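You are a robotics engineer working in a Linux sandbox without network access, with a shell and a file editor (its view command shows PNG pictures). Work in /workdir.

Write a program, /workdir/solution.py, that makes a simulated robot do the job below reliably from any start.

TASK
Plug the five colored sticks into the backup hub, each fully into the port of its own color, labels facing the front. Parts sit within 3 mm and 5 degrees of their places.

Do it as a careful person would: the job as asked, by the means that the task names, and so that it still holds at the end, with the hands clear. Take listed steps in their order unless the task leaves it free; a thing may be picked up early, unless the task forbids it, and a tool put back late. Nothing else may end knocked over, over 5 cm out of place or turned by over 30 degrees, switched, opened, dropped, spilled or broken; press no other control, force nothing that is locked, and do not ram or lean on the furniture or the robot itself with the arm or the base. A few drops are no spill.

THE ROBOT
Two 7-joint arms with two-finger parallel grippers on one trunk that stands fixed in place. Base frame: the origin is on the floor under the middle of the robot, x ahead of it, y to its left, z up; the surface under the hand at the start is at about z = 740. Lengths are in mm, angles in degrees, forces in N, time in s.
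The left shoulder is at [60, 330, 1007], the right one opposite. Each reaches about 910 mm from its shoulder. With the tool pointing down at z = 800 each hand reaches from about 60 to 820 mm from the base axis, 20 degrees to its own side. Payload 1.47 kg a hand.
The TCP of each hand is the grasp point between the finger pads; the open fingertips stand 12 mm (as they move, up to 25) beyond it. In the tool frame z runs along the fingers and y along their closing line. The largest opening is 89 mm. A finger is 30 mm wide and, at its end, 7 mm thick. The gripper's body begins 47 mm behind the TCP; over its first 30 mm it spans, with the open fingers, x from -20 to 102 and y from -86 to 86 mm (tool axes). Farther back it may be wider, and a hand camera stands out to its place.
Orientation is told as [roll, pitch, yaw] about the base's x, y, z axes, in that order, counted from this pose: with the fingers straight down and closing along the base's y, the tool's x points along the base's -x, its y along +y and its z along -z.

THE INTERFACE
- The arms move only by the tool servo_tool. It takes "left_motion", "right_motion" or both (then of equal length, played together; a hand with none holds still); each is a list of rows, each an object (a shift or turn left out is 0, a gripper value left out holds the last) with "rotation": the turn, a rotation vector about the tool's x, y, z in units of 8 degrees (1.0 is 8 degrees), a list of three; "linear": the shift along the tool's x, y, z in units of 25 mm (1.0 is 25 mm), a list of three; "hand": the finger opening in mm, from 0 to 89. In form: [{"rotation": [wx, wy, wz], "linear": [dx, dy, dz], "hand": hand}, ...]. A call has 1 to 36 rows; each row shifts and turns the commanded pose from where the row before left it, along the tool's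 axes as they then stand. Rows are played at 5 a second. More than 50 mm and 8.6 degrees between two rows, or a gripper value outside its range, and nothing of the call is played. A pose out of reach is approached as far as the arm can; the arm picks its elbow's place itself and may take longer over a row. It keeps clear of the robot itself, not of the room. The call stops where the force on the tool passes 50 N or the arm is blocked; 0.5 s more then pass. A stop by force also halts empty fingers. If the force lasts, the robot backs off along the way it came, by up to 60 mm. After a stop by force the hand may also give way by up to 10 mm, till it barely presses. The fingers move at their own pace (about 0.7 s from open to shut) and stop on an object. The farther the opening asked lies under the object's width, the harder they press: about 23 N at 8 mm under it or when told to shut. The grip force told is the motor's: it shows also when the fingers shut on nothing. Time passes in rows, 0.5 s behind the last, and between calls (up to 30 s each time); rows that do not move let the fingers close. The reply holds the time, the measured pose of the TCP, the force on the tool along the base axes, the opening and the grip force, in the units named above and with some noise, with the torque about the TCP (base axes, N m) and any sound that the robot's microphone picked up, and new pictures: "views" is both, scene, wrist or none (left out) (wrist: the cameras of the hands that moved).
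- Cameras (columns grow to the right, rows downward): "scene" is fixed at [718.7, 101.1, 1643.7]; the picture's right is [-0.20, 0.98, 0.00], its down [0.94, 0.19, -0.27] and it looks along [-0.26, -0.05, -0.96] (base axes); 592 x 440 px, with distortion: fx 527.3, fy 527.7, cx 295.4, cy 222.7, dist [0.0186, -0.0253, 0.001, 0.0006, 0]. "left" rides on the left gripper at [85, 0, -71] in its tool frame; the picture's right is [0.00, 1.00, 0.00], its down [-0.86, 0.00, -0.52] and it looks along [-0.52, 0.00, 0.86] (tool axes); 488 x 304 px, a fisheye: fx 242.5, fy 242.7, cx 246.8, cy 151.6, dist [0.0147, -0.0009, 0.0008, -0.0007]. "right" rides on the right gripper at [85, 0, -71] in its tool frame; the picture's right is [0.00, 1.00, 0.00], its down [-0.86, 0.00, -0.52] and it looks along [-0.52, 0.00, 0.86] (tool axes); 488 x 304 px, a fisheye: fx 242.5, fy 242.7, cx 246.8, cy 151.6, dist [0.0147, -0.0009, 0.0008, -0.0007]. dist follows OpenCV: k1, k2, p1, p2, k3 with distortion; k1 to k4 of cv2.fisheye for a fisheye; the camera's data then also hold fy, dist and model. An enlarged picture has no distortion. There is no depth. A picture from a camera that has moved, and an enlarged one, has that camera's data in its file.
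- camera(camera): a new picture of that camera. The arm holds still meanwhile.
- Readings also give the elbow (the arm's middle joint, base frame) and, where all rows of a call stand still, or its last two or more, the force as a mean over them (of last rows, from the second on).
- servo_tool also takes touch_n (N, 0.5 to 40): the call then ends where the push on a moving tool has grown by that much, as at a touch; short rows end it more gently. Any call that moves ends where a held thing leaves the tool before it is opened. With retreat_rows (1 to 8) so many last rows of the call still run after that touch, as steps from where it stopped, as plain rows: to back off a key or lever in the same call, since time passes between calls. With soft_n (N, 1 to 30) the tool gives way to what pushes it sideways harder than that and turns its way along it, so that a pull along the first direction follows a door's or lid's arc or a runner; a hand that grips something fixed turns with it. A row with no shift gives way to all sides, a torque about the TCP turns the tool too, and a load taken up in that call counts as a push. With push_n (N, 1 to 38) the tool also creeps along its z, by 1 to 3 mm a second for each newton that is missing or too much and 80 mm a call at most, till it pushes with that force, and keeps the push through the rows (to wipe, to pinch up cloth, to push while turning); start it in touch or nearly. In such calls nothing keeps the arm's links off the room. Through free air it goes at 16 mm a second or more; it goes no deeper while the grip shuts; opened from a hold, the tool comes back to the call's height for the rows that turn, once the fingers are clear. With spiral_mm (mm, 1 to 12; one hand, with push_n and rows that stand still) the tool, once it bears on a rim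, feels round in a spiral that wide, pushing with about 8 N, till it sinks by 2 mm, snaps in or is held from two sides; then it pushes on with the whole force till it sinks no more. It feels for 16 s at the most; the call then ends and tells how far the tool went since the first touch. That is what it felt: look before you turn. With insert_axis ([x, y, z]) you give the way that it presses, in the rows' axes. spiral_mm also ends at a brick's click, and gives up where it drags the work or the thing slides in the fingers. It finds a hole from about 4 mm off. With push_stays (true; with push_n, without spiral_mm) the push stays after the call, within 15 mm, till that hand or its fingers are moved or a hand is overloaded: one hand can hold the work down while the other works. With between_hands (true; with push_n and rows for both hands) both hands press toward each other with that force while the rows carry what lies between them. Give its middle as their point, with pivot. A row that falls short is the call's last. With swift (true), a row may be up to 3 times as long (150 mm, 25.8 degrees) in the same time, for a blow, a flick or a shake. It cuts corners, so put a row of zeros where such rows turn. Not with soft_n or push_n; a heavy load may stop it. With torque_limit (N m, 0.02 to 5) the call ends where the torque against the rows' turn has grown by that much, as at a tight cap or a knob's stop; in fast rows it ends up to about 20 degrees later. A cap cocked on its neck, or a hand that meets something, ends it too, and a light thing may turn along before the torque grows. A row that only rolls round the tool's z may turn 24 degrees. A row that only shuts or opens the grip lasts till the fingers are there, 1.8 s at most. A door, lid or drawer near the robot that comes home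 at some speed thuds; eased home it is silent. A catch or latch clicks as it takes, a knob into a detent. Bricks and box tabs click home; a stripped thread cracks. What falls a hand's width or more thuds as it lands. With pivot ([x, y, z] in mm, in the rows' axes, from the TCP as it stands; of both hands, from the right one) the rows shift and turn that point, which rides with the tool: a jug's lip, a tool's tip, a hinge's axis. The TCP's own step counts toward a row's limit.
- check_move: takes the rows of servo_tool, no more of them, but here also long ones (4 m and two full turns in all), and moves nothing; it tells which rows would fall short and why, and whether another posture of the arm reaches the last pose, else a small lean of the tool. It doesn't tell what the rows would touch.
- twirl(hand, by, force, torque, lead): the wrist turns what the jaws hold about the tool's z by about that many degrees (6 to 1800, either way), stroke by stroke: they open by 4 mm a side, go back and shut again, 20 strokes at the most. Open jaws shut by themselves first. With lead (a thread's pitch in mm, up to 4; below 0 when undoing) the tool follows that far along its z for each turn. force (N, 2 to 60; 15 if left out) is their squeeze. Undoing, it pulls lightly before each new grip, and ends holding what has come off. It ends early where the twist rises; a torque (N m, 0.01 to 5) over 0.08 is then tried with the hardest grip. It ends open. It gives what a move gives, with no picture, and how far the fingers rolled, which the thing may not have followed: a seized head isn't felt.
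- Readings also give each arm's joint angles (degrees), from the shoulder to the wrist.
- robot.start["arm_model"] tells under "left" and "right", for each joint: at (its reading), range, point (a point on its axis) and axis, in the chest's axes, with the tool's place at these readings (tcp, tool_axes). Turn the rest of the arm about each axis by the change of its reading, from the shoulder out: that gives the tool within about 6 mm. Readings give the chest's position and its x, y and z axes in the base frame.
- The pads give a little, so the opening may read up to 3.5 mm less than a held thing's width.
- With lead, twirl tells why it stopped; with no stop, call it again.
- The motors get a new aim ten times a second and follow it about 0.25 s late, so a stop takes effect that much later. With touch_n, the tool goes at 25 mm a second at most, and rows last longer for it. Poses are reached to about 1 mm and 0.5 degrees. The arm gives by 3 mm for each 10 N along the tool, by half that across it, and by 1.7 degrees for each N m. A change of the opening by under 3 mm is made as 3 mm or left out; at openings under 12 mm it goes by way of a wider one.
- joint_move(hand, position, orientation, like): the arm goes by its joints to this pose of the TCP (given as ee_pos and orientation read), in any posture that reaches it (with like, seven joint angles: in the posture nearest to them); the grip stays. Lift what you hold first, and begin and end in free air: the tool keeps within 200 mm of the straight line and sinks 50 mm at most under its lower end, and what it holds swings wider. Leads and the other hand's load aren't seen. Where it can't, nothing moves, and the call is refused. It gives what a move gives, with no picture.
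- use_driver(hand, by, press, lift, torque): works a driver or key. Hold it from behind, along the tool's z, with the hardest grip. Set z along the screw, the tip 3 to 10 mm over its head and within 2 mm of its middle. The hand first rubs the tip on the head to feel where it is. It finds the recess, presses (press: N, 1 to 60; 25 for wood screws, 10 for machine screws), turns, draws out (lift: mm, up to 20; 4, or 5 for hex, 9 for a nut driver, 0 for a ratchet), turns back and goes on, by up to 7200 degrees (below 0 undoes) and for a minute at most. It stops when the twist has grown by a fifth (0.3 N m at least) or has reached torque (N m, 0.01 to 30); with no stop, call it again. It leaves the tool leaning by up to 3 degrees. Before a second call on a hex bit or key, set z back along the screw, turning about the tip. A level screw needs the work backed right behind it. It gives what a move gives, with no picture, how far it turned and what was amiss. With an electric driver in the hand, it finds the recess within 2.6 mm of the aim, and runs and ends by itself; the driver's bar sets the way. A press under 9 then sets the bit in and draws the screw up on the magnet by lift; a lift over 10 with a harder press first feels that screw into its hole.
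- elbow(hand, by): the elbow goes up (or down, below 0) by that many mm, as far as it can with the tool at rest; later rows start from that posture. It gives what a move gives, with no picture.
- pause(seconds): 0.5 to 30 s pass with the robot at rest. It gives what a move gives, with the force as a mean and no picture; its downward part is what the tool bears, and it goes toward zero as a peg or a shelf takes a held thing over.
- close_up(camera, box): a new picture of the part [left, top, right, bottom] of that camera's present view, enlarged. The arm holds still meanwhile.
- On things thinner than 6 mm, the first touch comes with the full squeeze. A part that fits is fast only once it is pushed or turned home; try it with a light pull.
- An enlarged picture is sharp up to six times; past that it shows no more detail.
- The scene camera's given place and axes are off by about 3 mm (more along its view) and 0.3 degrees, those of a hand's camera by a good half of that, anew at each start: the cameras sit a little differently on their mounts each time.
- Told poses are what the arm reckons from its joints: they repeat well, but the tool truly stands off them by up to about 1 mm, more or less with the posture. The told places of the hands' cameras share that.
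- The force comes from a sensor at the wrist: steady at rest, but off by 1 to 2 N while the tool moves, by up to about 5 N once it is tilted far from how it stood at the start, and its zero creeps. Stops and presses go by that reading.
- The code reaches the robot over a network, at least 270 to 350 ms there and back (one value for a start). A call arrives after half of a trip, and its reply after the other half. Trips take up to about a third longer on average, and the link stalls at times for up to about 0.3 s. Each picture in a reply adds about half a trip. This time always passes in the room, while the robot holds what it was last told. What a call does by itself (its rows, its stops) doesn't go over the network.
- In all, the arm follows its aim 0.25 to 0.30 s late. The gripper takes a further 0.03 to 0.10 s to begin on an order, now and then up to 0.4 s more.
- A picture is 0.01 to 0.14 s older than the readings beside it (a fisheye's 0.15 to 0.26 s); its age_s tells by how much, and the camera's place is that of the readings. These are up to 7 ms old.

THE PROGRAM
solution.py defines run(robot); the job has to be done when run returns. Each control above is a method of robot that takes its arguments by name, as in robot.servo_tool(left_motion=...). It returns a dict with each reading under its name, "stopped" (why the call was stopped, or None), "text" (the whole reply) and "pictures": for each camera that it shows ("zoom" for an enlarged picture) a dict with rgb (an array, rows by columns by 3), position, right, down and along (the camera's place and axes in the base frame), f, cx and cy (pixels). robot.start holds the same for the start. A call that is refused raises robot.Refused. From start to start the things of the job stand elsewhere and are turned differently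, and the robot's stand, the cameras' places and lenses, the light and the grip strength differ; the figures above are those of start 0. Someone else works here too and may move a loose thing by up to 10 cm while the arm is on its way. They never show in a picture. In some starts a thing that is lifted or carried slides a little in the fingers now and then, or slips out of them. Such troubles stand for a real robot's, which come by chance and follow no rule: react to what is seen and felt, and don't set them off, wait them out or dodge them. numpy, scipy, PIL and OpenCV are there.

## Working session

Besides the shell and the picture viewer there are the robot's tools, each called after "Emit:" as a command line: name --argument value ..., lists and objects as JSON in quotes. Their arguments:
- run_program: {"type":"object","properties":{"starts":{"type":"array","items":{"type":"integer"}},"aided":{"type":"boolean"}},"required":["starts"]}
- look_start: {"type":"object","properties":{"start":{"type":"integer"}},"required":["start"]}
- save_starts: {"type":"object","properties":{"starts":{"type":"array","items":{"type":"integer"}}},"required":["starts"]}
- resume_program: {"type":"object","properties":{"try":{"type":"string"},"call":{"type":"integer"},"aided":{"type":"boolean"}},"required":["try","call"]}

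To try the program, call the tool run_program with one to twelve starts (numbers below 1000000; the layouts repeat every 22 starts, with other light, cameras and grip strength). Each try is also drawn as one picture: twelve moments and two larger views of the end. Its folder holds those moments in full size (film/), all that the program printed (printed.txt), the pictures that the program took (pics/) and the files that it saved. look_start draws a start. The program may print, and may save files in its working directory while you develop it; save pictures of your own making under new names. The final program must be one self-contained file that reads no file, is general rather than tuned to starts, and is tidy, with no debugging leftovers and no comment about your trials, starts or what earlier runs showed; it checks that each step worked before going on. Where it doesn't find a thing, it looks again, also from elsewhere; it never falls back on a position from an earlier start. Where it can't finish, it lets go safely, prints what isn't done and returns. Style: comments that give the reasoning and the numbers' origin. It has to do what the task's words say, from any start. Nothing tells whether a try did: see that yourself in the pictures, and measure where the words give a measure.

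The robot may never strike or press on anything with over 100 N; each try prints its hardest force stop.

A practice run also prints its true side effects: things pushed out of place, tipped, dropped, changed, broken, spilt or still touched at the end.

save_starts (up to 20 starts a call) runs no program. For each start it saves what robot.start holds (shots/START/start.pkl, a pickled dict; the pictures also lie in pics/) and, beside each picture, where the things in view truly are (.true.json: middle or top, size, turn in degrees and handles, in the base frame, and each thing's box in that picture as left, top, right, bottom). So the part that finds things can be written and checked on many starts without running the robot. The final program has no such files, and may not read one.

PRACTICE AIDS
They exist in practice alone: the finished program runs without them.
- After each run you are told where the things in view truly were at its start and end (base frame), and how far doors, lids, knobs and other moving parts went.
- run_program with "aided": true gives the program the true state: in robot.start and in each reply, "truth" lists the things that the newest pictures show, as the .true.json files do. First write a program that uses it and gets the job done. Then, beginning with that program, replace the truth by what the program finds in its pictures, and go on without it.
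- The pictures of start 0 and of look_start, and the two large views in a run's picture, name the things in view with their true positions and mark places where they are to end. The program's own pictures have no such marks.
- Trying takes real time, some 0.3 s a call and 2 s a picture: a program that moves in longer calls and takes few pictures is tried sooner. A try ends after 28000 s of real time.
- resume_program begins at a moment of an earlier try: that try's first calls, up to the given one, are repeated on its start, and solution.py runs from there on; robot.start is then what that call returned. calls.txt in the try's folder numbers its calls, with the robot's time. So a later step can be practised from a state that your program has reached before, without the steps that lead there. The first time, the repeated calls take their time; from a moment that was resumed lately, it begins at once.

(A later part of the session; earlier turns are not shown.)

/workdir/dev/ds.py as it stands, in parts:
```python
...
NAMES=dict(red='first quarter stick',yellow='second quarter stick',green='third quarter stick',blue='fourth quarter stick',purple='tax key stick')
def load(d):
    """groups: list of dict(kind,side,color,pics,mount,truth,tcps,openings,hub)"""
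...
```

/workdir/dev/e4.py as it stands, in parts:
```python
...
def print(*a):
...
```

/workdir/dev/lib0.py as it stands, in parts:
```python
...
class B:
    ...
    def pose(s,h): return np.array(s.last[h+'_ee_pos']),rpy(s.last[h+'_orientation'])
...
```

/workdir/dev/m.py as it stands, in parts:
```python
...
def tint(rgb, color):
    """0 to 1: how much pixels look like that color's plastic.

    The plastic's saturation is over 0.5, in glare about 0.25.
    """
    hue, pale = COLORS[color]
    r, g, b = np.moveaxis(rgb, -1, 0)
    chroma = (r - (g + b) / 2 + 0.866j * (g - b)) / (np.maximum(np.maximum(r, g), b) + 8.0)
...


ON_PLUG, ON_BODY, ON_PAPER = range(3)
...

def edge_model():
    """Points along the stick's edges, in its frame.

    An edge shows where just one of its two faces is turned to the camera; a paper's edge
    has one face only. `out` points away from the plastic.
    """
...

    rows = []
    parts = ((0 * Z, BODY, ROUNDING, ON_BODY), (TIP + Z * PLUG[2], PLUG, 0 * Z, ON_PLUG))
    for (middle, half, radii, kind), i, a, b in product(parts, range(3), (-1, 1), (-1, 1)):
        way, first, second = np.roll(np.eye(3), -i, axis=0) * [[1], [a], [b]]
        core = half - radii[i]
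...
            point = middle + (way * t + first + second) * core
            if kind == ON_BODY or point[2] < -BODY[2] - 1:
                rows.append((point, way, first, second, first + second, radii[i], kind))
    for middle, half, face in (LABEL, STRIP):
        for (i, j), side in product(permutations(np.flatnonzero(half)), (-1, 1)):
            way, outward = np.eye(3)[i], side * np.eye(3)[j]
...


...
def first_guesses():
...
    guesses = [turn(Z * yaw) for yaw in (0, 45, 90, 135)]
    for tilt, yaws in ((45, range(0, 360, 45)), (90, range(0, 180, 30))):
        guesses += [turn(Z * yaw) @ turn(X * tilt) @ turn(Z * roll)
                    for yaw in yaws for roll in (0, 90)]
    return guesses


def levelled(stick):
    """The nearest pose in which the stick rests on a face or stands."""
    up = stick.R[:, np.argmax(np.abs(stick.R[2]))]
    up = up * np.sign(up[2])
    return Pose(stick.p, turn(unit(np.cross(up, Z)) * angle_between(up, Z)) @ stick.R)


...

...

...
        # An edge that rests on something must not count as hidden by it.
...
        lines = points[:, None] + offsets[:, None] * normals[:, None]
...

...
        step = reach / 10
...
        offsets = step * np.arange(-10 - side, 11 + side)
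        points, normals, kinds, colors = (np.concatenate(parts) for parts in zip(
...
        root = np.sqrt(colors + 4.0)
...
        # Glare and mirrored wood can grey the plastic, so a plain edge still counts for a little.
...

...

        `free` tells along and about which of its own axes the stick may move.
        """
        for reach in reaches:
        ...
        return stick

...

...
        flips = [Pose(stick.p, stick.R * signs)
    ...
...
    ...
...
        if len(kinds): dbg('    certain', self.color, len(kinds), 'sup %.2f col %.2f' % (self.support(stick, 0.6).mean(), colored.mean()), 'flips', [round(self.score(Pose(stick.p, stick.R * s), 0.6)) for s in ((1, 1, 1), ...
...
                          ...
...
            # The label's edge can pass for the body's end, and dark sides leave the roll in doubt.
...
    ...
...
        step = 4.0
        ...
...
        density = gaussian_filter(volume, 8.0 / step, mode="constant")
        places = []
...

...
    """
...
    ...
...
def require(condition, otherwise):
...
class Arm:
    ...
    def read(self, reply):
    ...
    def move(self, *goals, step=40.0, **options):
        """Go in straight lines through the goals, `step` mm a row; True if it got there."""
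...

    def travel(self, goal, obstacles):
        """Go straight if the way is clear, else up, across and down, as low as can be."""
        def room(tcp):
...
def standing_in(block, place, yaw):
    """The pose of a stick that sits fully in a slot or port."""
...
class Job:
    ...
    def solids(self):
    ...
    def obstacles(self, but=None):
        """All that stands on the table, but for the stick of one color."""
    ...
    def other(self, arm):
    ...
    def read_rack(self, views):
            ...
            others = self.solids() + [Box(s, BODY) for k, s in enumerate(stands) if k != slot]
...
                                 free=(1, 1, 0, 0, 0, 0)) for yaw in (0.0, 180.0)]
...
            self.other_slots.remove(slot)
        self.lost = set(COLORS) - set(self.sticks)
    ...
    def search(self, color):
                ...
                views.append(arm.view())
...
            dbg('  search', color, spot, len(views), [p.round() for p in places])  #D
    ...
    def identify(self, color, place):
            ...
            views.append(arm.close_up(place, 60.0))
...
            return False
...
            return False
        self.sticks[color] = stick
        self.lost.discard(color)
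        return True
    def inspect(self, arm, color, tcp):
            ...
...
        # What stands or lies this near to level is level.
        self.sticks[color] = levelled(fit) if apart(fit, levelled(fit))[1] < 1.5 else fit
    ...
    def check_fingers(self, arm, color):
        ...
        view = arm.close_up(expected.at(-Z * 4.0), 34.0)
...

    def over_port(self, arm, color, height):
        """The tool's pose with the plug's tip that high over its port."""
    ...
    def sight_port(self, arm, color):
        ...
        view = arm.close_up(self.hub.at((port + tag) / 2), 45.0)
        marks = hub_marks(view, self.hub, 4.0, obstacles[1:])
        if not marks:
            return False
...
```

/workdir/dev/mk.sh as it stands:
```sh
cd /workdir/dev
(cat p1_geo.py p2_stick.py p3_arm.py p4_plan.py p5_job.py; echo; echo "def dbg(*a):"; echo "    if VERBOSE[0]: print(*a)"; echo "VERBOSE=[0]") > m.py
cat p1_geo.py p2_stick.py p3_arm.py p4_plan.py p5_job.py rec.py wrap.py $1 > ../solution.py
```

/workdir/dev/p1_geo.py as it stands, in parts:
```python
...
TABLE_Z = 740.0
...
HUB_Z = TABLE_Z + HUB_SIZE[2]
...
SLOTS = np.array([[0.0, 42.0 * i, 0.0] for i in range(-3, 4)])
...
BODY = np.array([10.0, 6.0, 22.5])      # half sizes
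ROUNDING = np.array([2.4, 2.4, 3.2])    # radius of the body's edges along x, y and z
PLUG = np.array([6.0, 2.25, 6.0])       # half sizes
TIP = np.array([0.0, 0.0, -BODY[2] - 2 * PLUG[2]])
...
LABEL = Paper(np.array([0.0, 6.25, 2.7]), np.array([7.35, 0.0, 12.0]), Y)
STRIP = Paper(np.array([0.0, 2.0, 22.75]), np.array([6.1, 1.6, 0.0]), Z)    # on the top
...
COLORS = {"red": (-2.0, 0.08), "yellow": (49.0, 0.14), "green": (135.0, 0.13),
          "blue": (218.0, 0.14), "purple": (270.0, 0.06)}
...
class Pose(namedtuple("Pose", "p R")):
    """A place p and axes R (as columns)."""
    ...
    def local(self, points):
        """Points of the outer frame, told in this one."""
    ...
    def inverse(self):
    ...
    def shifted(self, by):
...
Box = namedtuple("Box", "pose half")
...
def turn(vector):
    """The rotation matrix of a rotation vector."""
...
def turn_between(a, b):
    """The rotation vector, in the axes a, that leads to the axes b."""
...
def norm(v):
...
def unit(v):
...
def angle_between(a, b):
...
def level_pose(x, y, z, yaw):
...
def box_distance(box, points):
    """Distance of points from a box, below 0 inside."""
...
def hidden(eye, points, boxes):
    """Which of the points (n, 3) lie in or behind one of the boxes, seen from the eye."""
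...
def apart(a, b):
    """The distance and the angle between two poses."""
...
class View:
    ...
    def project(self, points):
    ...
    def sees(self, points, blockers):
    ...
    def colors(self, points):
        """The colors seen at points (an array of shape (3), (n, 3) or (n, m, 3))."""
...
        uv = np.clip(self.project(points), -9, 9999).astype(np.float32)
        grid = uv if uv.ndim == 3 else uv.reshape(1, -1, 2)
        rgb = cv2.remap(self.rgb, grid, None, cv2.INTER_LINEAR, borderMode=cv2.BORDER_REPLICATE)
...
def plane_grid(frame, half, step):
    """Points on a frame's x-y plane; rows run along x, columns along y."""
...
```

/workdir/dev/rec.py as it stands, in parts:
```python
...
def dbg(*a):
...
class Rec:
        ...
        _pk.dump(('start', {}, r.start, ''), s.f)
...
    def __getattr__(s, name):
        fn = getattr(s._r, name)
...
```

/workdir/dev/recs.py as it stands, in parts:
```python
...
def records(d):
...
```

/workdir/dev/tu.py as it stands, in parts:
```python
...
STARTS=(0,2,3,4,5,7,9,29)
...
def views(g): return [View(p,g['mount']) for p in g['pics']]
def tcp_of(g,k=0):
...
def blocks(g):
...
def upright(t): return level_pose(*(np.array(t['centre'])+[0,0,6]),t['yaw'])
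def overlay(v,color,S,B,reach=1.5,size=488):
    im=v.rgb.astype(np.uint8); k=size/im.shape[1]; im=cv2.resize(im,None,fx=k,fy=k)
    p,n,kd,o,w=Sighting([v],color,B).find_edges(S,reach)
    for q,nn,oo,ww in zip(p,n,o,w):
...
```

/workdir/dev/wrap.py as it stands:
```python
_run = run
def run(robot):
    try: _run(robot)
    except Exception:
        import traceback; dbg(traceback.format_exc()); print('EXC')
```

```bash
cd /workdir/dev; cat > p2_stick.py <<'E'


# ---------------------------------------------------------------------------------------
# Finding a stick, however it stands or lies
# ---------------------------------------------------------------------------------------
def tint(rgb, color):
    """0 to 1: how much pixels look like that color's plastic.

    The plastic's saturation is over 0.5, in glare about 0.25.
    """
    hue, pale = COLORS[color]
    r, g, b = np.moveaxis(rgb, -1, 0)
    chroma = (r - (g + b) / 2 + 0.866j * (g - b)) / (np.maximum(np.maximum(r, g), b) + 8.0)
    chroma = chroma * np.exp(-1j * np.radians(hue))
    return np.clip((chroma.real - 1.1 * np.abs(chroma.imag) - pale) / (0.1 + pale), 0.0, 1.0)


ON_PLUG, ON_BODY, ON_PAPER = range(3)
Edges = namedtuple("Edges", "point way first_face second_face out radius kind")


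def edge_model():
    """Points along the stick's edges, in its frame.

    An edge shows where just one of its two faces is turned to the camera; a paper's edge
    has one face only. `out` points away from the plastic.
    """
    def spread(half):
        count = max(3, round(half / 2))
        return (np.arange(count) + 0.5) / count * 2 - 1

    rows = []
    parts = ((0 * Z, BODY, ROUNDING, ON_BODY), (TIP + Z * PLUG[2], PLUG, 0 * Z, ON_PLUG))
    for (middle, half, radii, kind), i, a, b in product(parts, range(3), (-1, 1), (-1, 1)):
        way, first, second = np.roll(np.eye(3), -i, axis=0) * [[1], [a], [b]]
        core = half - radii[i]
        for t in spread(core[i]):
            point = middle + (way * t + first + second) * core
            if kind == ON_BODY or point[2] < -BODY[2] - 1:
                rows.append((point, way, first, second, first + second, radii[i], kind))
    for middle, half, face in (LABEL, STRIP):
        for (i, j), side in product(permutations(np.flatnonzero(half)), (-1, 1)):
            way, outward = np.eye(3)[i], side * np.eye(3)[j]
            rows += [(middle + (way * t + outward) * half, way, face, 0 * Z, -outward, 0, ON_PAPER)
                     for t in spread(half[i])]
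    return Edges(*(np.array(column, float) for column in zip(*rows)))


ALL_EDGES = edge_model()
# The edges that run from one broad face to the other.
CROSS_EDGES = Edges(*(column[ALL_EDGES.way[:, 1] != 0] for column in ALL_EDGES))


def first_guesses():
    """Axes from which a fit will reach any pose: upright, leaning and lying, flat or on edge."""
    guesses = [turn(Z * yaw) for yaw in (0, 45, 90, 135)]
    for tilt, yaws in ((45, range(0, 360, 45)), (90, range(0, 180, 30))):
        guesses += [turn(Z * yaw) @ turn(X * tilt) @ turn(Z * roll)
                    for yaw in yaws for roll in (0, 90)]
    return guesses


def levelled(stick):
    """The nearest pose in which the stick rests on a face or stands."""
    up = stick.R[:, np.argmax(np.abs(stick.R[2]))]
    up = up * np.sign(up[2])
    return Pose(stick.p, turn(unit(np.cross(up, Z)) * angle_between(up, Z)) @ stick.R)


class Sighting:
    """Pictures of the stick of one color, and the things that may hide parts of it."""

    def __init__(self, views, color, blockers, edges=ALL_EDGES):
        self.views, self.color, self.blockers, self.edges = views, color, blockers, edges

    def profiles(self, view, stick, offsets):
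        """Places, normals and kinds of the edge points in sight, and the colors across them."""
        edges = self.edges
        rays = unit(stick.local(view.eye) - edges.point)
        a, b = np.sum(rays * edges.first_face, axis=1), np.sum(rays * edges.second_face, axis=1)
        normals = unit(np.cross(edges.way, rays))
        normals *= np.sign(np.sum(normals * edges.out, axis=1))[:, None]
        points = stick.at(edges.point + normals * edges.radius[:, None])
        seen = np.where(edges.kind == ON_PAPER, a > 0.3, (a > 0) != (b > 0))
        seen &= (edges.kind != ON_PLUG) | ~hidden(view.eye, points, [Box(stick, BODY)])
        # An edge that rests on something must not count as hidden by it.
        seen[seen] = view.sees((points + 2.0 * rays @ stick.R.T)[seen], self.blockers)
        points, ways, normals = points[seen], edges.way[seen] @ stick.R.T, normals[seen] @ stick.R.T
        lines = points[:, None] + offsets[:, None] * normals[:, None]
        colors = np.mean([view.colors(lines + t * ways[:, None]) for t in (-0.7, 0, 0.7)], axis=0)
        return points, normals, edges.kind[seen], colors

    def find_edges(self, stick, reach):
        """Places, normals and kinds, how far off the best edge within reach lies, and its worth."""
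        steps = np.arange(-10, 11)
        step = reach / 10
        side = int(np.ceil(max(1.6, reach / 3) / step))     # samples that tell each side's tint
        offsets = step * np.arange(-10 - side, 11 + side)
        points, normals, kinds, colors = (np.concatenate(parts) for parts in zip(
            *(self.profiles(view, stick, offsets) for view in self.views)))
        at = steps + 10 + side
        root = np.sqrt(colors + 4.0)
        before, slope, after = (norm(root[:, k + 1] - root[:, k - 1]) / (2 * min(step, 0.25))
                                for k in (at - 1, at, at + 1))
        sums = np.pad(np.cumsum(tint(colors, self.color), axis=1), ((0, 0), (1, 0))) / side
        drop = (sums[:, at] - sums[:, at - side]) - (sums[:, at + side + 1] - sums[:, at + 1])
        # Glare and mirrored wood can grey the plastic, so a plain edge still counts for a little.
        worth = np.where(kinds[:, None] == ON_PLUG, 0.25, 0.2 + 0.8 * np.clip(drop, -0.25, 1.0))
        worth *= slope / (slope + 2.0) * (slope >= np.maximum(before, after))
        best = np.argmax(worth * np.exp(-(steps / 10) ** 2), axis=1)
        a, b, c, worth = (m[np.arange(len(best)), best] for m in (before, slope, after, worth))
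        share = np.clip(0.5 * (a - c) / np.minimum(a - 2 * b + c, -1e-6), -0.5, 0.5)
        return points, normals, kinds, (steps[best] + share) * step, worth

    def fit(self, stick, reaches, body_only=False, free=(1,) * 6):
        """Move the model till its edges lie on the pictures', searching ever less widely.

        `free` tells along and about which of its own axes the stick may move.
        """
        for reach in reaches:
            points, normals, kinds, offsets, worth = self.find_edges(stick, reach)
            if body_only:
                worth = worth * (kinds == ON_BODY)
            # A turn is measured by how far it moves a point 15 mm from the middle.
            normals = normals @ stick.R
            rows = np.hstack([normals, np.cross(stick.local(points), normals) / 15.0]) * free
            change = np.zeros(6)
            for scale in (1.0, 0.4, 0.2):
                weights = worth / (1 + ((rows @ change - offsets) / (scale * reach)) ** 2)
                change = np.linalg.solve(rows.T @ (rows * weights[:, None]) + 0.05 * np.eye(6),
                                         rows.T @ (weights * offsets))
            stick = stick * Pose(change[:3], turn(np.degrees(change[3:] / 15.0)))
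        return stick

    def support(self, stick, slack):
        """For each edge point in sight, 0 to 1: whether an edge lies within `slack` of it."""
        _, _, kinds, offsets, worth = self.find_edges(stick, 3 * slack)
        enough = np.where(kinds == ON_PLUG, 0.2, 0.45)
        return np.clip(worth / enough, 0.0, 1.0) * np.exp(-(offsets / slack) ** 2)

    def score(self, stick, slack):
        """An edge that should show and doesn't counts against a pose."""
        return np.sum(self.support(stick, slack) - 0.3)

    def best_flip(self, stick, slack):
        """The body looks the same turned by halves; label, strip and plug tell which way it is."""
        flips = [Pose(stick.p, stick.R * signs)
                 for signs in ((1, 1, 1), (-1, -1, 1), (1, -1, -1), (-1, 1, -1))]
        return max(flips, key=lambda flip: self.score(flip, slack))

    def refine(self, stick):
        """The pose to a fraction of a millimetre, from one that is a few off."""
        stick = self.best_flip(self.fit(stick, (5, 3, 2), body_only=True), 1.2)
        return self.best_flip(self.fit(stick, (3, 2, 1.5, 1)), 0.6)

    def certain(self, stick):
        """Any dark line can lend the model edges; only the stick has its color inside them."""
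        _, _, kinds, offsets, worth = self.find_edges(stick, 1.5)
        colored = (kinds != ON_PLUG) & (worth > 0.25) & (np.abs(offsets) < 1.0)
        if len(kinds): dbg('    certain', self.color, len(kinds), 'sup %.2f col %.2f' % (self.support(stick, 0.6).mean(), colored.mean()), 'flips', [round(self.score(Pose(stick.p, stick.R * s), 0.6)) for s in ((1, 1, 1), (-1, -1, 1), (1, -1, -1), (-1, 1, -1))])  #D
        return len(kinds) >= 45 and colored.mean() > 0.2 and self.support(stick, 0.6).mean() > 0.4

    def recognize(self, places, solids):
        """The likeliest pose near any of the places, with no idea of the stick's turn."""
        def best(sticks, slack, count):
            def rated(stick):
                # A stick is not inside the table, the hub or the rack; a tag looks as if it were.
                middles = stick.at(np.vstack([np.diag(BODY), -np.diag(BODY)]))
                sunk = -min(box_distance(box, middles).min() for box in solids)
                return self.score(stick, slack) - 10.0 * max(0.0, sunk - 2.0 - slack)
            return sorted(sticks, key=rated, reverse=True)[:count]

        found = []
        for place in places:
            rough = best([self.fit(Pose(place, axes), (12, 8, 6, 4), body_only=True)
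                          for axes in first_guesses()], 1.2, 4)
            # The label's edge can pass for the body's end, and dark sides leave the roll in doubt.
            rough += [self.fit(levelled(stick).shifted(stick.R[:, 2] * by), (6, 4, 3), True)
                      for stick in rough for by in (-13.0, 0.0, 13.0)]
            found += [self.refine(stick) for stick in best(rough, 1.2, 6)]
        return best(found, 0.6, 1)[0]

    def tinted_places(self, middle, reach, count):
        """Places where the most room has the stick's color from all sides, best first."""
        step = 4.0
        points = np.stack([plane_grid(level_pose(*middle[:2], z, 0.0), (reach, reach), step)
                           for z in np.arange(TABLE_Z + 3, HUB_Z + 60, step)])
        tints = np.array([[tint(view.colors(layer), self.color) for layer in points]
                          for view in self.views])
        some = tints.max(axis=0) > 0.3
        seen = np.array([view.sees(points[some], self.blockers) for view in self.views])
        volume = np.zeros(some.shape)
        volume[some] = ((tints[:, some] * seen).sum(axis=0) / np.maximum(seen.sum(axis=0), 2)) ** 3
        density = gaussian_filter(volume, 8.0 / step, mode="constant")
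        places = []
        while len(places) < count and density.max() > 0.008:
            # The label parts the color in two; the middle of both parts is the stick's.
            near = norm(points - points[np.unravel_index(np.argmax(density), density.shape)]) < 42
            places.append(np.average(points[near], axis=0, weights=volume[near] + 1e-9))
            density[near] = 0.0
        return places


def slide_in_fingers(view, color, stick):
    """How far a stick held by its faces has slid from where it should be; None if unclear.

    The camera looks in between the pads. They mirror the stick's color, so only its ends and
    the ends of its strip are used. They tell a slide; a stick that has turned fits none.
    """
    sighting = Sighting([view], color, [], CROSS_EDGES)
    guess = max((stick.shifted(-stick.R[:, 2] * slide) for slide in np.arange(-6.0, 29.0, 0.5)),
                key=lambda guess: sighting.score(guess, 0.8))
    slid = sighting.fit(guess, (1.2, 1.0), free=(0, 0, 1, 0, 0, 0))
    support = sighting.support(slid, 0.8)
    dbg('    fingers', color, 'slid %.1f' % -stick.local(slid.p)[2], 'n', len(support), 'mean %.2f' % support.mean())  #D
    return -stick.local(slid.p)[2] if len(support) and support.mean() > 0.3 else None
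E
python - <<'E'
s=open('p1_geo.py').read()
s=s.replace('''        uv = np.clip(self.project(points), -9, 9999).astype(np.float32)
''','''        if not np.size(points):
            return np.zeros(np.shape(points))
        uv = np.clip(self.project(points), -9, 9999).astype(np.float32)
''')
open('p1_geo.py','w').write(s)
s=open('p5_job.py').read()
s=s.replace('''            ways = [fit_stick(views, color, standing_in(self.rack, SLOTS[slot], yaw), others,
                              (4, 3), free=(1, 1, 0, 0, 0, 0)) for yaw in (0.0, 180.0)]
            self.sticks[color] = max(ways, key=lambda way: np.sum(
                edge_support(views, color, way, others, 1.0) - 0.35))
''','''            sighting = Sighting(views, color, others)
            ways = [sighting.fit(standing_in(self.rack, SLOTS[slot], yaw), (4, 3),
                                 free=(1, 1, 0, 0, 0, 0)) for yaw in (0.0, 180.0)]
            self.sticks[color] = max(ways, key=lambda way: sighting.score(way, 1.2))
''')
s=s.replace("places = tinted_places(views, color, spot, 200.0, obstacles[1:]) if views else []","places = views and Sighting(views, color, obstacles).tinted_places(spot, 200.0, 3)")
a=s.index("        if len(views) < 2:\n            return False"); b=s.index("        self.sticks[color] = stick\n        self.lost.discard")
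s=s[:a]+'''        sighting = Sighting(views, color, obstacles)
        places = sighting.tinted_places(place, 45.0, 2) if len(views) >= 2 else []
        if not places:
            return False
        stick = sighting.recognize(places, self.solids())
        dbg('  identify', color, place.round(), len(views), stick.p, stick.R[2], 'truth', self.robot.true(color))  #D
        if not sighting.certain(stick):
            return False
'''+s[b:]
a=s.index("        blockers = obstacles[1:]\n        fit = fit_stick"); b=s.index("        # What stands or lies this near")
s=s[:a]+'''        sighting = Sighting(views, color, obstacles)
        fit = sighting.refine(stick)
        dbg('  inspect', arm.side, color, fit.p, 'd', fit.p - stick.p, turn_between(stick.R, fit.R), 'truth', self.robot.true(color))  #D
        if not sighting.certain(fit):
            fit = sighting.recognize([stick.p], self.solids())
            require(sighting.certain(fit), "the stick is not where it was")
'''+s[b:]
a=s.index("        # The pads mirror the stick's color, so its sides"); b=s.index("    def over_port")
s=s[:a]+'''        view.blockers = []
        slide = slide_in_fingers(view, color, expected)
        require(slide is not None, "the stick sits crooked in the fingers")
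        if abs(slide) > 1.0:
            arm.held = arm.held * Pose(-Z * slide, np.eye(3))

'''+s[b:]
s=s.replace("obstacles[1:])\n                       for middle","obstacles)\n                       for middle")
open('p5_job.py','w').write(s)
s=open('rec.py').read()
s=s.replace("    def __getattr__(s, name):","""    def true(s, c):
        t = s.truth.get(dict(red='first quarter stick',yellow='second quarter stick',green='third quarter stick',blue='fourth quarter stick',purple='tax key stick')[c])
        return t and (t['centre'], t['yaw'], t['tilt'])
    def __getattr__(s, name):""")
open('rec.py','w').write(s)
s=open('tu.py').read()
s=s.replace("find_edges([v],color,S,B,reach)","Sighting([v],color,B).find_edges(S,reach)")
open('tu.py','w').write(s)
E
sh mk.sh
cat > t8.py <<'E'
from tu import *; from recs import records
import m
out=[]
for s in STARTS:
    R=records('../runs/011_start%d'%s); G=pickle.load(open('data_%d.pkl'%s,'rb'))
    for i,g in enumerate(G):
        if g['kind']!='held': continue
        p=G[i-1]; c=g['color']; t=p['truth'][NAMES[c]]; hub,rack,B=blocks(p); sd=g['side']
        B+= [Box(upright(o),BODY) for n,o in p['truth'].items() if n.endswith('stick') and n!=NAMES[c] and o['tilt']<5]
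        G1=Sighting(views(p),c,B); S=G1.refine(upright(t).shifted([2,-1.5,1])); cert=G1.certain(S)
        fl=sorted(G1.score(Pose(S.p,S.R*q),0.6) for q in ((1,1,1),(-1,-1,1),(1,-1,-1),(-1,1,-1)))
        grip=[r[2] for r in R if r[3]==p['tag'] and r[0]=='servo_tool' and r[1][sd+'_motion'][0].get('hand')==0][0]
        T0=tcp_of(dict(reps=[grip],side=sd)); T1=tcp_of(g); op=g['reps'][0][sd+'_opening']
        if op<10: continue
        held=T0.inverse()*levelled(S); held=Pose(held.p*[1,0,1],held.R); E=T1*held; v=views(g)[0]
        H=Sighting([v],c,[],CROSS_EDGES); r=[]
        for Q in (E,E*Pose(Z*22.5,turn(Y*6))*Pose(-Z*22.5,np.eye(3)),E*Pose(Z*22.5,turn(Y*-12))*Pose(-Z*22.5,np.eye(3))):
            sl=slide_in_fingers(v,c,Q); r.append('None' if sl is None else '%.1f/%.2f'%(sl,H.support(Q.shifted(-Q.R[:,2]*sl),0.8).mean()))
        out.append('%d %s %d %.0f lead %.0f | %s'%(s,c[:3],cert,apart(S,upright(t))[1],fl[-1]-fl[-2],' '.join(r)))
for a,b in zip(out[::2],out[1::2]+['']): print('%-60s %s'%(a,b))
E
python t8.py
```

```text
0 gre 1 1 lead 16 | 0.6/0.60 None 29.2/0.40                  0 red 1 1 lead 15 | -0.0/0.90 0.1/0.45 -1.6/0.40
0 pur 1 0 lead 18 | -0.2/0.78 -0.8/0.40 25.8/0.36            0 yel 1 0 lead 15 | 0.1/0.58 None 28.8/0.32
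0 blu 1 1 lead 17 | -0.4/0.60 -0.6/0.37 -1.7/0.34            2 gre 1 1 lead 19 | 0.9/0.54 2.8/0.35 3.9/0.35
2 red 1 1 lead 16 | 0.3/0.91 0.5/0.42 -1.4/0.42              2 pur 1 1 lead 19 | 0.0/0.78 -0.5/0.39 29.4/0.38
2 yel 1 1 lead 21 | 0.2/0.80 -0.4/0.35 None                  2 blu 1 0 lead 13 | -0.5/0.77 -0.5/0.32 -4.5/0.33
3 gre 1 1 lead 19 | 0.2/0.38 2.8/0.36 3.1/0.35               3 red 1 0 lead 21 | -0.6/0.81 -0.8/0.39 -2.1/0.36
3 pur 1 1 lead 21 | 0.1/0.71 2.8/0.33 29.1/0.42              3 yel 1 1 lead 19 | 0.4/0.44 0.0/0.35 2.0/0.38
3 blu 1 5 lead 7 | -4.7/0.69 8.7/0.32 12.1/0.41              4 gre 1 0 lead 16 | 0.5/0.61 3.6/0.41 3.1/0.40
4 red 1 1 lead 20 | 0.7/0.87 1.1/0.46 -0.9/0.47              4 pur 1 1 lead 17 | 0.7/0.83 -5.9/0.49 3.5/0.37
4 yel 1 0 lead 22 | -0.8/0.60 None None                      4 blu 0 5 lead 7 | -4.1/0.59 None 12.1/0.33
5 gre 1 0 lead 16 | 0.2/0.54 2.4/0.31 -1.2/0.35              5 red 1 0 lead 18 | 0.4/0.81 0.8/0.37 -1.1/0.41
5 pur 1 1 lead 22 | -0.0/0.88 -0.7/0.39 30.0/0.37            5 yel 1 1 lead 18 | -0.6/0.79 -1.0/0.37 None
5 blu 0 3 lead 1 | -5.6/0.56 -6.1/0.40 -5.5/0.36             7 gre 1 1 lead 17 | -0.5/0.54 -0.4/0.45 -2.5/0.38
7 red 1 3 lead 16 | -5.8/0.86 -6.9/0.47 -5.6/0.49            7 pur 1 2 lead 18 | -1.9/0.58 -2.3/0.58 1.0/0.69
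7 yel 1 1 lead 21 | 1.1/0.63 1.3/0.35 None                   7 blu 1 1 lead 14 | -1.4/0.58 None None
9 gre 1 1 lead 19 | 0.2/0.53 2.8/0.36 1.9/0.32               9 red 1 1 lead 19 | 0.8/0.84 1.4/0.49 -0.7/0.64
9 pur 1 1 lead 18 | -0.8/0.61 -1.2/0.56 0.8/0.42             9 yel 1 0 lead 23 | 0.3/0.61 None 1.5/0.34
9 blu 0 5 lead 1 | -5.1/0.58 None None                       29 gre 1 0 lead 14 | 0.4/0.52 1.0/0.44 -0.9/0.37
29 red 1 2 lead 13 | -3.8/0.86 -4.6/0.52 -4.4/0.64           29 pur 1 1 lead 17 | 0.1/0.67 -0.7/0.59 4.3/0.51
29 yel 1 1 lead 20 | 0.4/0.63 None None                      
```

```bash
cd /workdir/dev; ls; wc -l p*.py; cat mk.sh; cat p1_geo.py
```

```text
anom.py
cam.py
data_0.pkl
data_2.pkl
data_29.pkl
data_3.pkl
data_4.pkl
data_5.pkl
data_7.pkl
data_9.pkl
ds.py
e1.py
e2.py
e3.py
e4.py
e5.py
e6.py
lib0.py
m.py
mk.sh
p1_geo.py
p2_stick.py
p3_arm.py
p4_plan.py
p5_job.py
rec.py
recs.py
sheet.py
t1.py
t2.py
t3.py
t4.py
t5.py
t6.py
t7.py
t8.py
t_hub.py
tu.py
wrap.py
  390 p1_geo.py
  216 p2_stick.py
  234 p3_arm.py
  122 p4_plan.py
  515 p5_job.py
 1477 total
cd /workdir/dev
(cat p1_geo.py p2_stick.py p3_arm.py p4_plan.py p5_job.py; echo; echo "def dbg(*a):"; echo "    if VERBOSE[0]: print(*a)"; echo "VERBOSE=[0]") > m.py
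cat p1_geo.py p2_stick.py p3_arm.py p4_plan.py p5_job.py rec.py wrap.py $1 > ../solution.py
"""Plug five colored sticks from a rack into the matching ports of the backup hub.

Lengths are in mm, angles in degrees, forces in N. Places are in the robot's base frame.
"""
from collections import namedtuple
from itertools import permutations, product

import cv2
import numpy as np
from scipy.ndimage import gaussian_filter
from scipy.optimize import least_squares, linear_sum_assignment
from scipy.spatial.transform import Rotation

# ---------------------------------------------------------------------------------------
# The things' own measures
# ---------------------------------------------------------------------------------------
X, Y, Z = np.eye(3)
TABLE_Z = 740.0

# Hub frame: origin in the middle of its top, x toward the front, y along the row of ports.
# The front is the side from which the tags and the maker's name read; the tags lie there.
HUB_SIZE = np.array([100.0, 240.0, 36.0])
HUB_Z = TABLE_Z + HUB_SIZE[2]
PORTS = np.array([[-6.0, 44.0 * i, 0.0] for i in range(-2, 3)])
TAGS = PORTS + [34.0, 0.0, 0.0]
PORT_SIZE = (6.3, 14.0)     # along the middle of the thin bright frame
TAG_SIZE = (18.0, 32.0)

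# Rack frame: origin in the middle of its top, y along the row of seven slots.
RACK_SIZE = np.array([70.0, 300.0, 24.0])
RACK_Z = TABLE_Z + RACK_SIZE[2]
SLOTS = np.array([[0.0, 42.0 * i, 0.0] for i in range(-3, 4)])

# Stick frame: origin in the middle of the body, y out of the label, z away from the plug.
BODY = np.array([10.0, 6.0, 22.5])      # half sizes
ROUNDING = np.array([2.4, 2.4, 3.2])    # radius of the body's edges along x, y and z
PLUG = np.array([6.0, 2.25, 6.0])       # half sizes
TIP = np.array([0.0, 0.0, -BODY[2] - 2 * PLUG[2]])
Paper = namedtuple("Paper", "middle half face")
LABEL = Paper(np.array([0.0, 6.25, 2.7]), np.array([7.35, 0.0, 12.0]), Y)
STRIP = Paper(np.array([0.0, 2.0, 22.75]), np.array([6.1, 1.6, 0.0]), Z)    # on the top
HOME_DEPTH = 11.5                       # how deep the plug sits in a port or a slot

# Hue of each stick's plastic and tag, and the saturation under which that hue counts for
# nothing: the rack is a pale yellow, the table a pale green and the hub a pale blue.
COLORS = {"red": (-2.0, 0.08), "yellow": (49.0, 0.14), "green": (135.0, 0.13),
          "blue": (218.0, 0.14), "purple": (270.0, 0.06)}


# ---------------------------------------------------------------------------------------
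# Geometry
# ---------------------------------------------------------------------------------------
class Pose(namedtuple("Pose", "p R")):
    """A place p and axes R (as columns)."""

    def at(self, points):
        """Points of this frame, told in the outer one."""
        return np.asarray(points, float) @ self.R.T + self.p

    def local(self, points):
        """Points of the outer frame, told in this one."""
        return (np.asarray(points, float) - self.p) @ self.R

    def inverse(self):
        return Pose(-self.p @ self.R, self.R.T)

    def shifted(self, by):
        return Pose(self.p + by, self.R)

    def __mul__(self, other):
        return Pose(self.at(other.p), self.R @ other.R)


Box = namedtuple("Box", "pose half")
TABLE = Box(Pose(np.array([600.0, 0.0, TABLE_Z - 50.0]), np.eye(3)), np.array([900.0, 900.0, 50.0]))
ROOMY = 60.0    # gaps wider than this are all alike


def turn(vector):
    """The rotation matrix of a rotation vector."""
    return Rotation.from_rotvec(vector, degrees=True).as_matrix()


def turn_between(a, b):
    """The rotation vector, in the axes a, that leads to the axes b."""
    return Rotation.from_matrix(a.T @ b).as_rotvec(degrees=True)


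def norm(v):
    return np.linalg.norm(v, axis=-1)


def unit(v):
    return v / np.maximum(norm(v), 1e-9)[..., None]


def wrap(angle):
    return (angle + 180.0) % 360.0 - 180.0


def angle_between(a, b):
    return np.degrees(np.arccos(np.clip(np.sum(unit(a) * unit(b), axis=-1), -1.0, 1.0)))


def heading(v):
    return np.degrees(np.arctan2(v[1], v[0]))


def level_pose(x, y, z, yaw):
    return Pose(np.array([x, y, z], float), turn(Z * yaw))


def box_in(pose, middle, half):
    return Box(Pose(pose.at(middle), pose.R), np.asarray(half, float))


def block_under(top, size):
    """The box of the hub or the rack, given the frame on its top."""
    return box_in(top, [0.0, 0.0, -size[2] / 2], size / 2)


def stick_boxes(stick):
    return [Box(stick, BODY), box_in(stick, TIP + Z * PLUG[2], PLUG)]


def box_distance(box, points):
    """Distance of points from a box, below 0 inside."""
    d = np.abs(box.pose.local(points)) - box.half
    return norm(np.maximum(d, 0.0)) + np.minimum(d.max(axis=-1), 0.0)


def stacked(boxes):
    """Middles, axes and half sizes of boxes, as arrays."""
    return (np.array([box.pose.p for box in boxes]), np.array([box.pose.R for box in boxes]),
            np.array([box.half for box in boxes]))


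def hidden(eye, points, boxes):
    """Which of the points (n, 3) lie in or behind one of the boxes, seen from the eye."""
    if not boxes:
        return np.zeros(len(points), bool)
    middles, axes, halves = stacked(boxes)
    start, halves = (eye - middles)[:, None] @ axes, halves[:, None]
    rays = (points - eye) @ axes
    rays[np.abs(rays) < 1e-9] = 1e-9
    a, b = (-halves - start) / rays, (halves - start) / rays
    enters, leaves = np.minimum(a, b).max(axis=-1), np.maximum(a, b).min(axis=-1)
    return np.any((0.0 < enters) & (enters < np.minimum(leaves, 1.0)), axis=0)


def clearance(boxes, others):
    """The narrowest gap between two sets of boxes, by separating axes; 0 or less if they meet."""
    (p, a, a_half), (q, b, b_half) = stacked(boxes), stacked(others)
    # Pairs whose enclosing balls are far apart need no closer look.
    i, j = np.nonzero(norm(p[:, None] - q) - norm(a_half)[:, None] - norm(b_half) < ROOMY)
    if not len(i):
        return ROOMY
    a_rows, b_rows = a[i].transpose(0, 2, 1), b[j].transpose(0, 2, 1)
    crossed = unit(np.cross(a_rows[:, :, None], b_rows[:, None]).reshape(-1, 9, 3))
    axes = np.concatenate([a_rows, b_rows, crossed], axis=1)
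    gaps = (np.abs(axes @ (q[j] - p[i])[..., None]) - np.abs(axes @ a[i]) @ a_half[i][..., None]
            - np.abs(axes @ b[j]) @ b_half[j][..., None])
    return min(ROOMY, gaps.max(axis=1).min())


def between(a, b, share):
    """The pose that lies that share of the way from a to b."""
    return Pose(a.p + (b.p - a.p) * share, a.R @ turn(turn_between(a.R, b.R) * share))


def apart(a, b):
    """The distance and the angle between two poses."""
    return norm(a.p - b.p), norm(turn_between(a.R, b.R))


# ---------------------------------------------------------------------------------------
# Pictures
# ---------------------------------------------------------------------------------------
class View:
    """A picture with its camera.

    `mount` (a shift and a turn in the camera's axes) and `bias` (a shift in the base's) correct
    the camera's told place. `blockers` are the parts of the hand that carries the camera.
    """

    def __init__(self, picture, mount=(0.0,) * 6, bias=0.0, blockers=()):
        self.picture, self.blockers = picture, list(blockers)
        self.rgb = np.asarray(picture["rgb"], np.float32)
        axes = np.column_stack([picture[k] for k in ("right", "down", "along")])
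        told = Pose(np.asarray(picture["position"], float) + bias, axes)
        self.pose = told * Pose(np.asarray(mount[:3]), turn(mount[3:]))
        self.eye = self.pose.p

    def project(self, points):
        pic = self.picture
        x, y, z = np.moveaxis(self.pose.local(points), -1, 0)
        k = pic.get("dist")
        if pic.get("model") == "fisheye":
            r = np.maximum(np.hypot(x, y), 1e-9)
            t = np.minimum(np.arctan2(r, z), 1.6)
            s = t * np.polyval([k[3], k[2], k[1], k[0], 1.0], t * t) / r
            u, v = x * s, y * s
        else:
            u, v = x / np.maximum(z, 1e-3), y / np.maximum(z, 1e-3)
            if k is not None:
                r2 = np.minimum(u * u + v * v, 1.5)
                s = np.polyval([k[4], k[1], k[0], 1.0], r2)
                u, v = (u * s + 2 * k[2] * u * v + k[3] * (r2 + 2 * u * u),
                        v * s + 2 * k[3] * u * v + k[2] * (r2 + 2 * v * v))
        return np.stack([pic["cx"] + pic["f"] * u,
                         pic["cy"] + pic.get("fy", pic["f"]) * v], axis=-1)

    def shows(self, points, margin=1.0):
        uv = self.project(points)
        size = np.array(self.rgb.shape[1::-1]) - 1
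        return np.all((uv >= margin) & (uv <= size - margin), axis=-1)

    def sees(self, points, blockers):
        return self.shows(points, 3) & ~hidden(self.eye, points, blockers + self.blockers)

    def colors(self, points):
        """The colors seen at points (an array of shape (3), (n, 3) or (n, m, 3))."""
        if not np.size(points):
            return np.zeros(np.shape(points))
        uv = np.clip(self.project(points), -9, 9999).astype(np.float32)
        grid = uv if uv.ndim == 3 else uv.reshape(1, -1, 2)
        rgb = cv2.remap(self.rgb, grid, None, cv2.INTER_LINEAR, borderMode=cv2.BORDER_REPLICATE)
        return rgb.reshape(np.shape(points))


def plane_grid(frame, half, step):
    """Points on a frame's x-y plane; rows run along x, columns along y."""
    xs, ys = (step * np.arange(-round(h / step), round(h / step) + 1) for h in half)
    x, y = np.meshgrid(xs, ys, indexing="ij")
    return frame.at(np.stack([x, y, np.zeros_like(x)], axis=-1))


def edge_field(rgb, blur):
    """Each pixel's edge as (cos 2a, sin 2a) of its normal, weighted 0 to 1 by contrast.

    The doubled angle makes light-on-dark and dark-on-light alike: glare turns a black
    port white. The square root evens out sun and shade.
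    """
    image = cv2.GaussianBlur(np.sqrt(rgb + 8.0), (0, 0), blur)
    gx, gy = np.gradient(image, axis=(0, 1))
    field = np.stack([(gx * gx - gy * gy).sum(axis=-1), 2 * (gx * gy).sum(axis=-1)], axis=-1)
    power = np.maximum(norm(field), 1e-9)
    contrast = np.sqrt(power) * blur
    return (field / power[..., None] * (contrast / (contrast + 0.15))[..., None]).astype(np.float32)


def peak(score):
    """Row and column of a score map's top, refined by parabolas."""
    index = np.array(np.unravel_index(np.argmax(score), score.shape))
    result = index.astype(float)
    for axis, step in enumerate(np.eye(2, dtype=int)):
        if 0 < index[axis] < score.shape[axis] - 1:
            a, b, c = (score[tuple(index + k * step)] for k in (-1, 0, 1))
            result[axis] += 0.5 * (a - c) / min(a - 2 * b + c, -1e-9)
    return result


def outline(middle, size, step):
    """Points along a rectangle's sides, and whether each one's normal runs along x."""
    points, along_x = [], []
    for axis, sign in product((0, 1), (-1, 1)):
        count = max(2, round(size[1 - axis] / step))
        side = np.zeros((count, 3))
        side[:, axis] = sign * size[axis] / 2
        side[:, 1 - axis] = ((np.arange(count) + 0.5) / count - 0.5) * size[1 - axis]
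        points.append(side + middle)
        along_x += [axis == 0] * count
    return np.vstack(points), np.array(along_x)


# ---------------------------------------------------------------------------------------
# Finding the hub and the rack
# ---------------------------------------------------------------------------------------
HUB_PRINT = ([((0, 0, 0), HUB_SIZE)] + [(t, TAG_SIZE) for t in TAGS]
             + [(p, PORT_SIZE) for p in PORTS])
RACK_PRINT = [((0, 0, 0), RACK_SIZE)]


def match_print(view, rectangles, near, reach, yaws, step):
    """Look for a level pattern of rectangles within `reach` of the frame `near`.

    Returns the best frame and the share of the pattern that meets an edge there.
    """
    parts = [outline(middle, size, step / 2) for middle, size in rectangles]
    points = np.vstack([p for p, _ in parts])
    normals = np.where(np.concatenate([a for _, a in parts]), 0.0, 90.0)
    radius = int(norm(points).max() / step) + 2
    grid = plane_grid(near, np.asarray(reach) + radius * step, step)
    field = edge_field(view.colors(grid), 1.0) * view.shows(grid, 3)[..., None]
    best = (None, -1.0)
    for yaw in yaws:
        template = np.zeros((2 * radius + 1, 2 * radius + 1, 2), np.float32)
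        cells = np.rint(points @ turn(Z * yaw).T / step).astype(int) + radius
        doubled = np.radians(2 * (normals + yaw))
        np.add.at(template, (cells[:, 0], cells[:, 1]),
                  np.column_stack([np.cos(doubled), np.sin(doubled)]) / len(points))
        score = cv2.matchTemplate(field, template, cv2.TM_CCORR)
        if score.max() > best[1]:
            x, y = (peak(score) - (np.array(score.shape) - 1) / 2) * step
            best = (near * level_pose(x, y, 0.0, yaw), float(score.max()))
    return best


def find_print(view, rectangles, near, reach, swing):
    """A coarse search up to `swing` degrees either way, then a fine one."""
    yaws = np.arange(-swing, swing + 0.1, 2.5)
    frame, _ = match_print(view, rectangles, near, reach, yaws, 2.0)
    return match_print(view, rectangles, frame, (5, 5), np.arange(-2, 2.1, 0.4), 1.0)


def locate_rectangle(view, frame, size, reach):
    """The middle of a printed rectangle near the frame's origin; None unless all sides show."""
    step = 0.25
    span = np.array(size) / 2 + reach + 1
    grid = plane_grid(frame, span, step)
    pixel = norm(frame.p - view.eye) / view.picture["f"]
    blur = max(0.45, 0.6 * pixel) / step
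    field = edge_field(view.colors(grid), blur)[..., 0] * view.shows(grid, 2)
    a, b = (int(round(s / 2 / step)) for s in size)
    across = cv2.blur(field, (2 * b + 1, 1))
    along = cv2.blur(-field, (1, 2 * a + 1))
    n = int(reach / step)
    r, c = np.array(field.shape) // 2
    sides = np.array([m[r + dr - n:r + dr + n + 1, c + dc - n:c + dc + n + 1] for m, dr, dc in
                      ((across, -a, 0), (across, a, 0), (along, 0, -b), (along, 0, b))])
    # The blur merges the two flanks of a port's frame into one peak on its middle line.
    sides = np.array([cv2.GaussianBlur(s, (0, 0), 0.6 / step) for s in sides])
    top = peak(sides.sum(axis=0))
    row, column = np.rint(top).astype(int)
    if sides[:, row, column].min() < 0.18 or np.abs(top - n).max() > n - 1:
        return None
    return frame.at([*((top - n) * step), 0.0])


def sees_mark(view, hub, middle, size, blockers):
    rim = outline(middle, np.add(size, 3.0), 4.0)[0]
    return view.sees(hub.at(rim + Z), blockers).all()


def hub_marks(view, hub, reach, blockers):
    """Ports and tags seen whole, as (place on the hub, direction in the camera's axes)."""
    marks = []
    for middle, size in HUB_PRINT[1:]:
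        if sees_mark(view, hub, middle, size, blockers):
            found = locate_rectangle(view, Pose(hub.at(middle), hub.R), size, reach)
            if found is not None:
                marks.append((middle, unit(view.pose.local(found))))
    return marks


def mark_errors(camera, hub, marks):
    """How far, on the hub's top, each mark is seen from where it should be."""
    places, directions = (np.array(column) for column in zip(*marks))
    rays = directions @ camera.R.T
    seen = camera.p + rays * ((HUB_Z - camera.p[2]) / rays[:, 2])[:, None]
    return (seen - hub.at(places))[:, :2]


def moved_level(frame, change):
    return frame * level_pose(change[0], change[1], 0.0, change[2])


def fit_hub(view, hub, marks):
    """The hub's pose that explains the marks; the weak pull keeps a short row from swinging."""
    def errors(change):
        found = mark_errors(view.pose, moved_level(hub, change), marks).ravel()
        return np.append(found, 0.1 * change[2])
    return moved_level(hub, least_squares(errors, np.zeros(3), loss="soft_l1", f_scale=0.3).x)


def fit_mount(sightings, hub):
    """A hand camera's mounting error and the hub's pose, from (told camera, marks) pairs.

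    The print's known size gives the camera's height; seen from three sides, it gives the rest.
    Returns also the typical error that remains.
    """
    spread = np.array([2.0, 2.0, 4.0, 0.2, 0.2, 0.2])   # about what the mounts are said to be off

    def errors(x):
        mount = Pose(x[:3], turn(x[3:6]))
        found = [mark_errors(camera * mount, moved_level(hub, x[6:]), marks).ravel() / 0.25
                 for camera, marks in sightings]
        return np.concatenate(found + [x[:6] / spread])
    fit = least_squares(errors, np.zeros(9), loss="soft_l1", f_scale=1.5)
    return fit.x[:6], moved_level(hub, fit.x[6:]), 0.25 * np.median(np.abs(fit.fun[:-6]))
```

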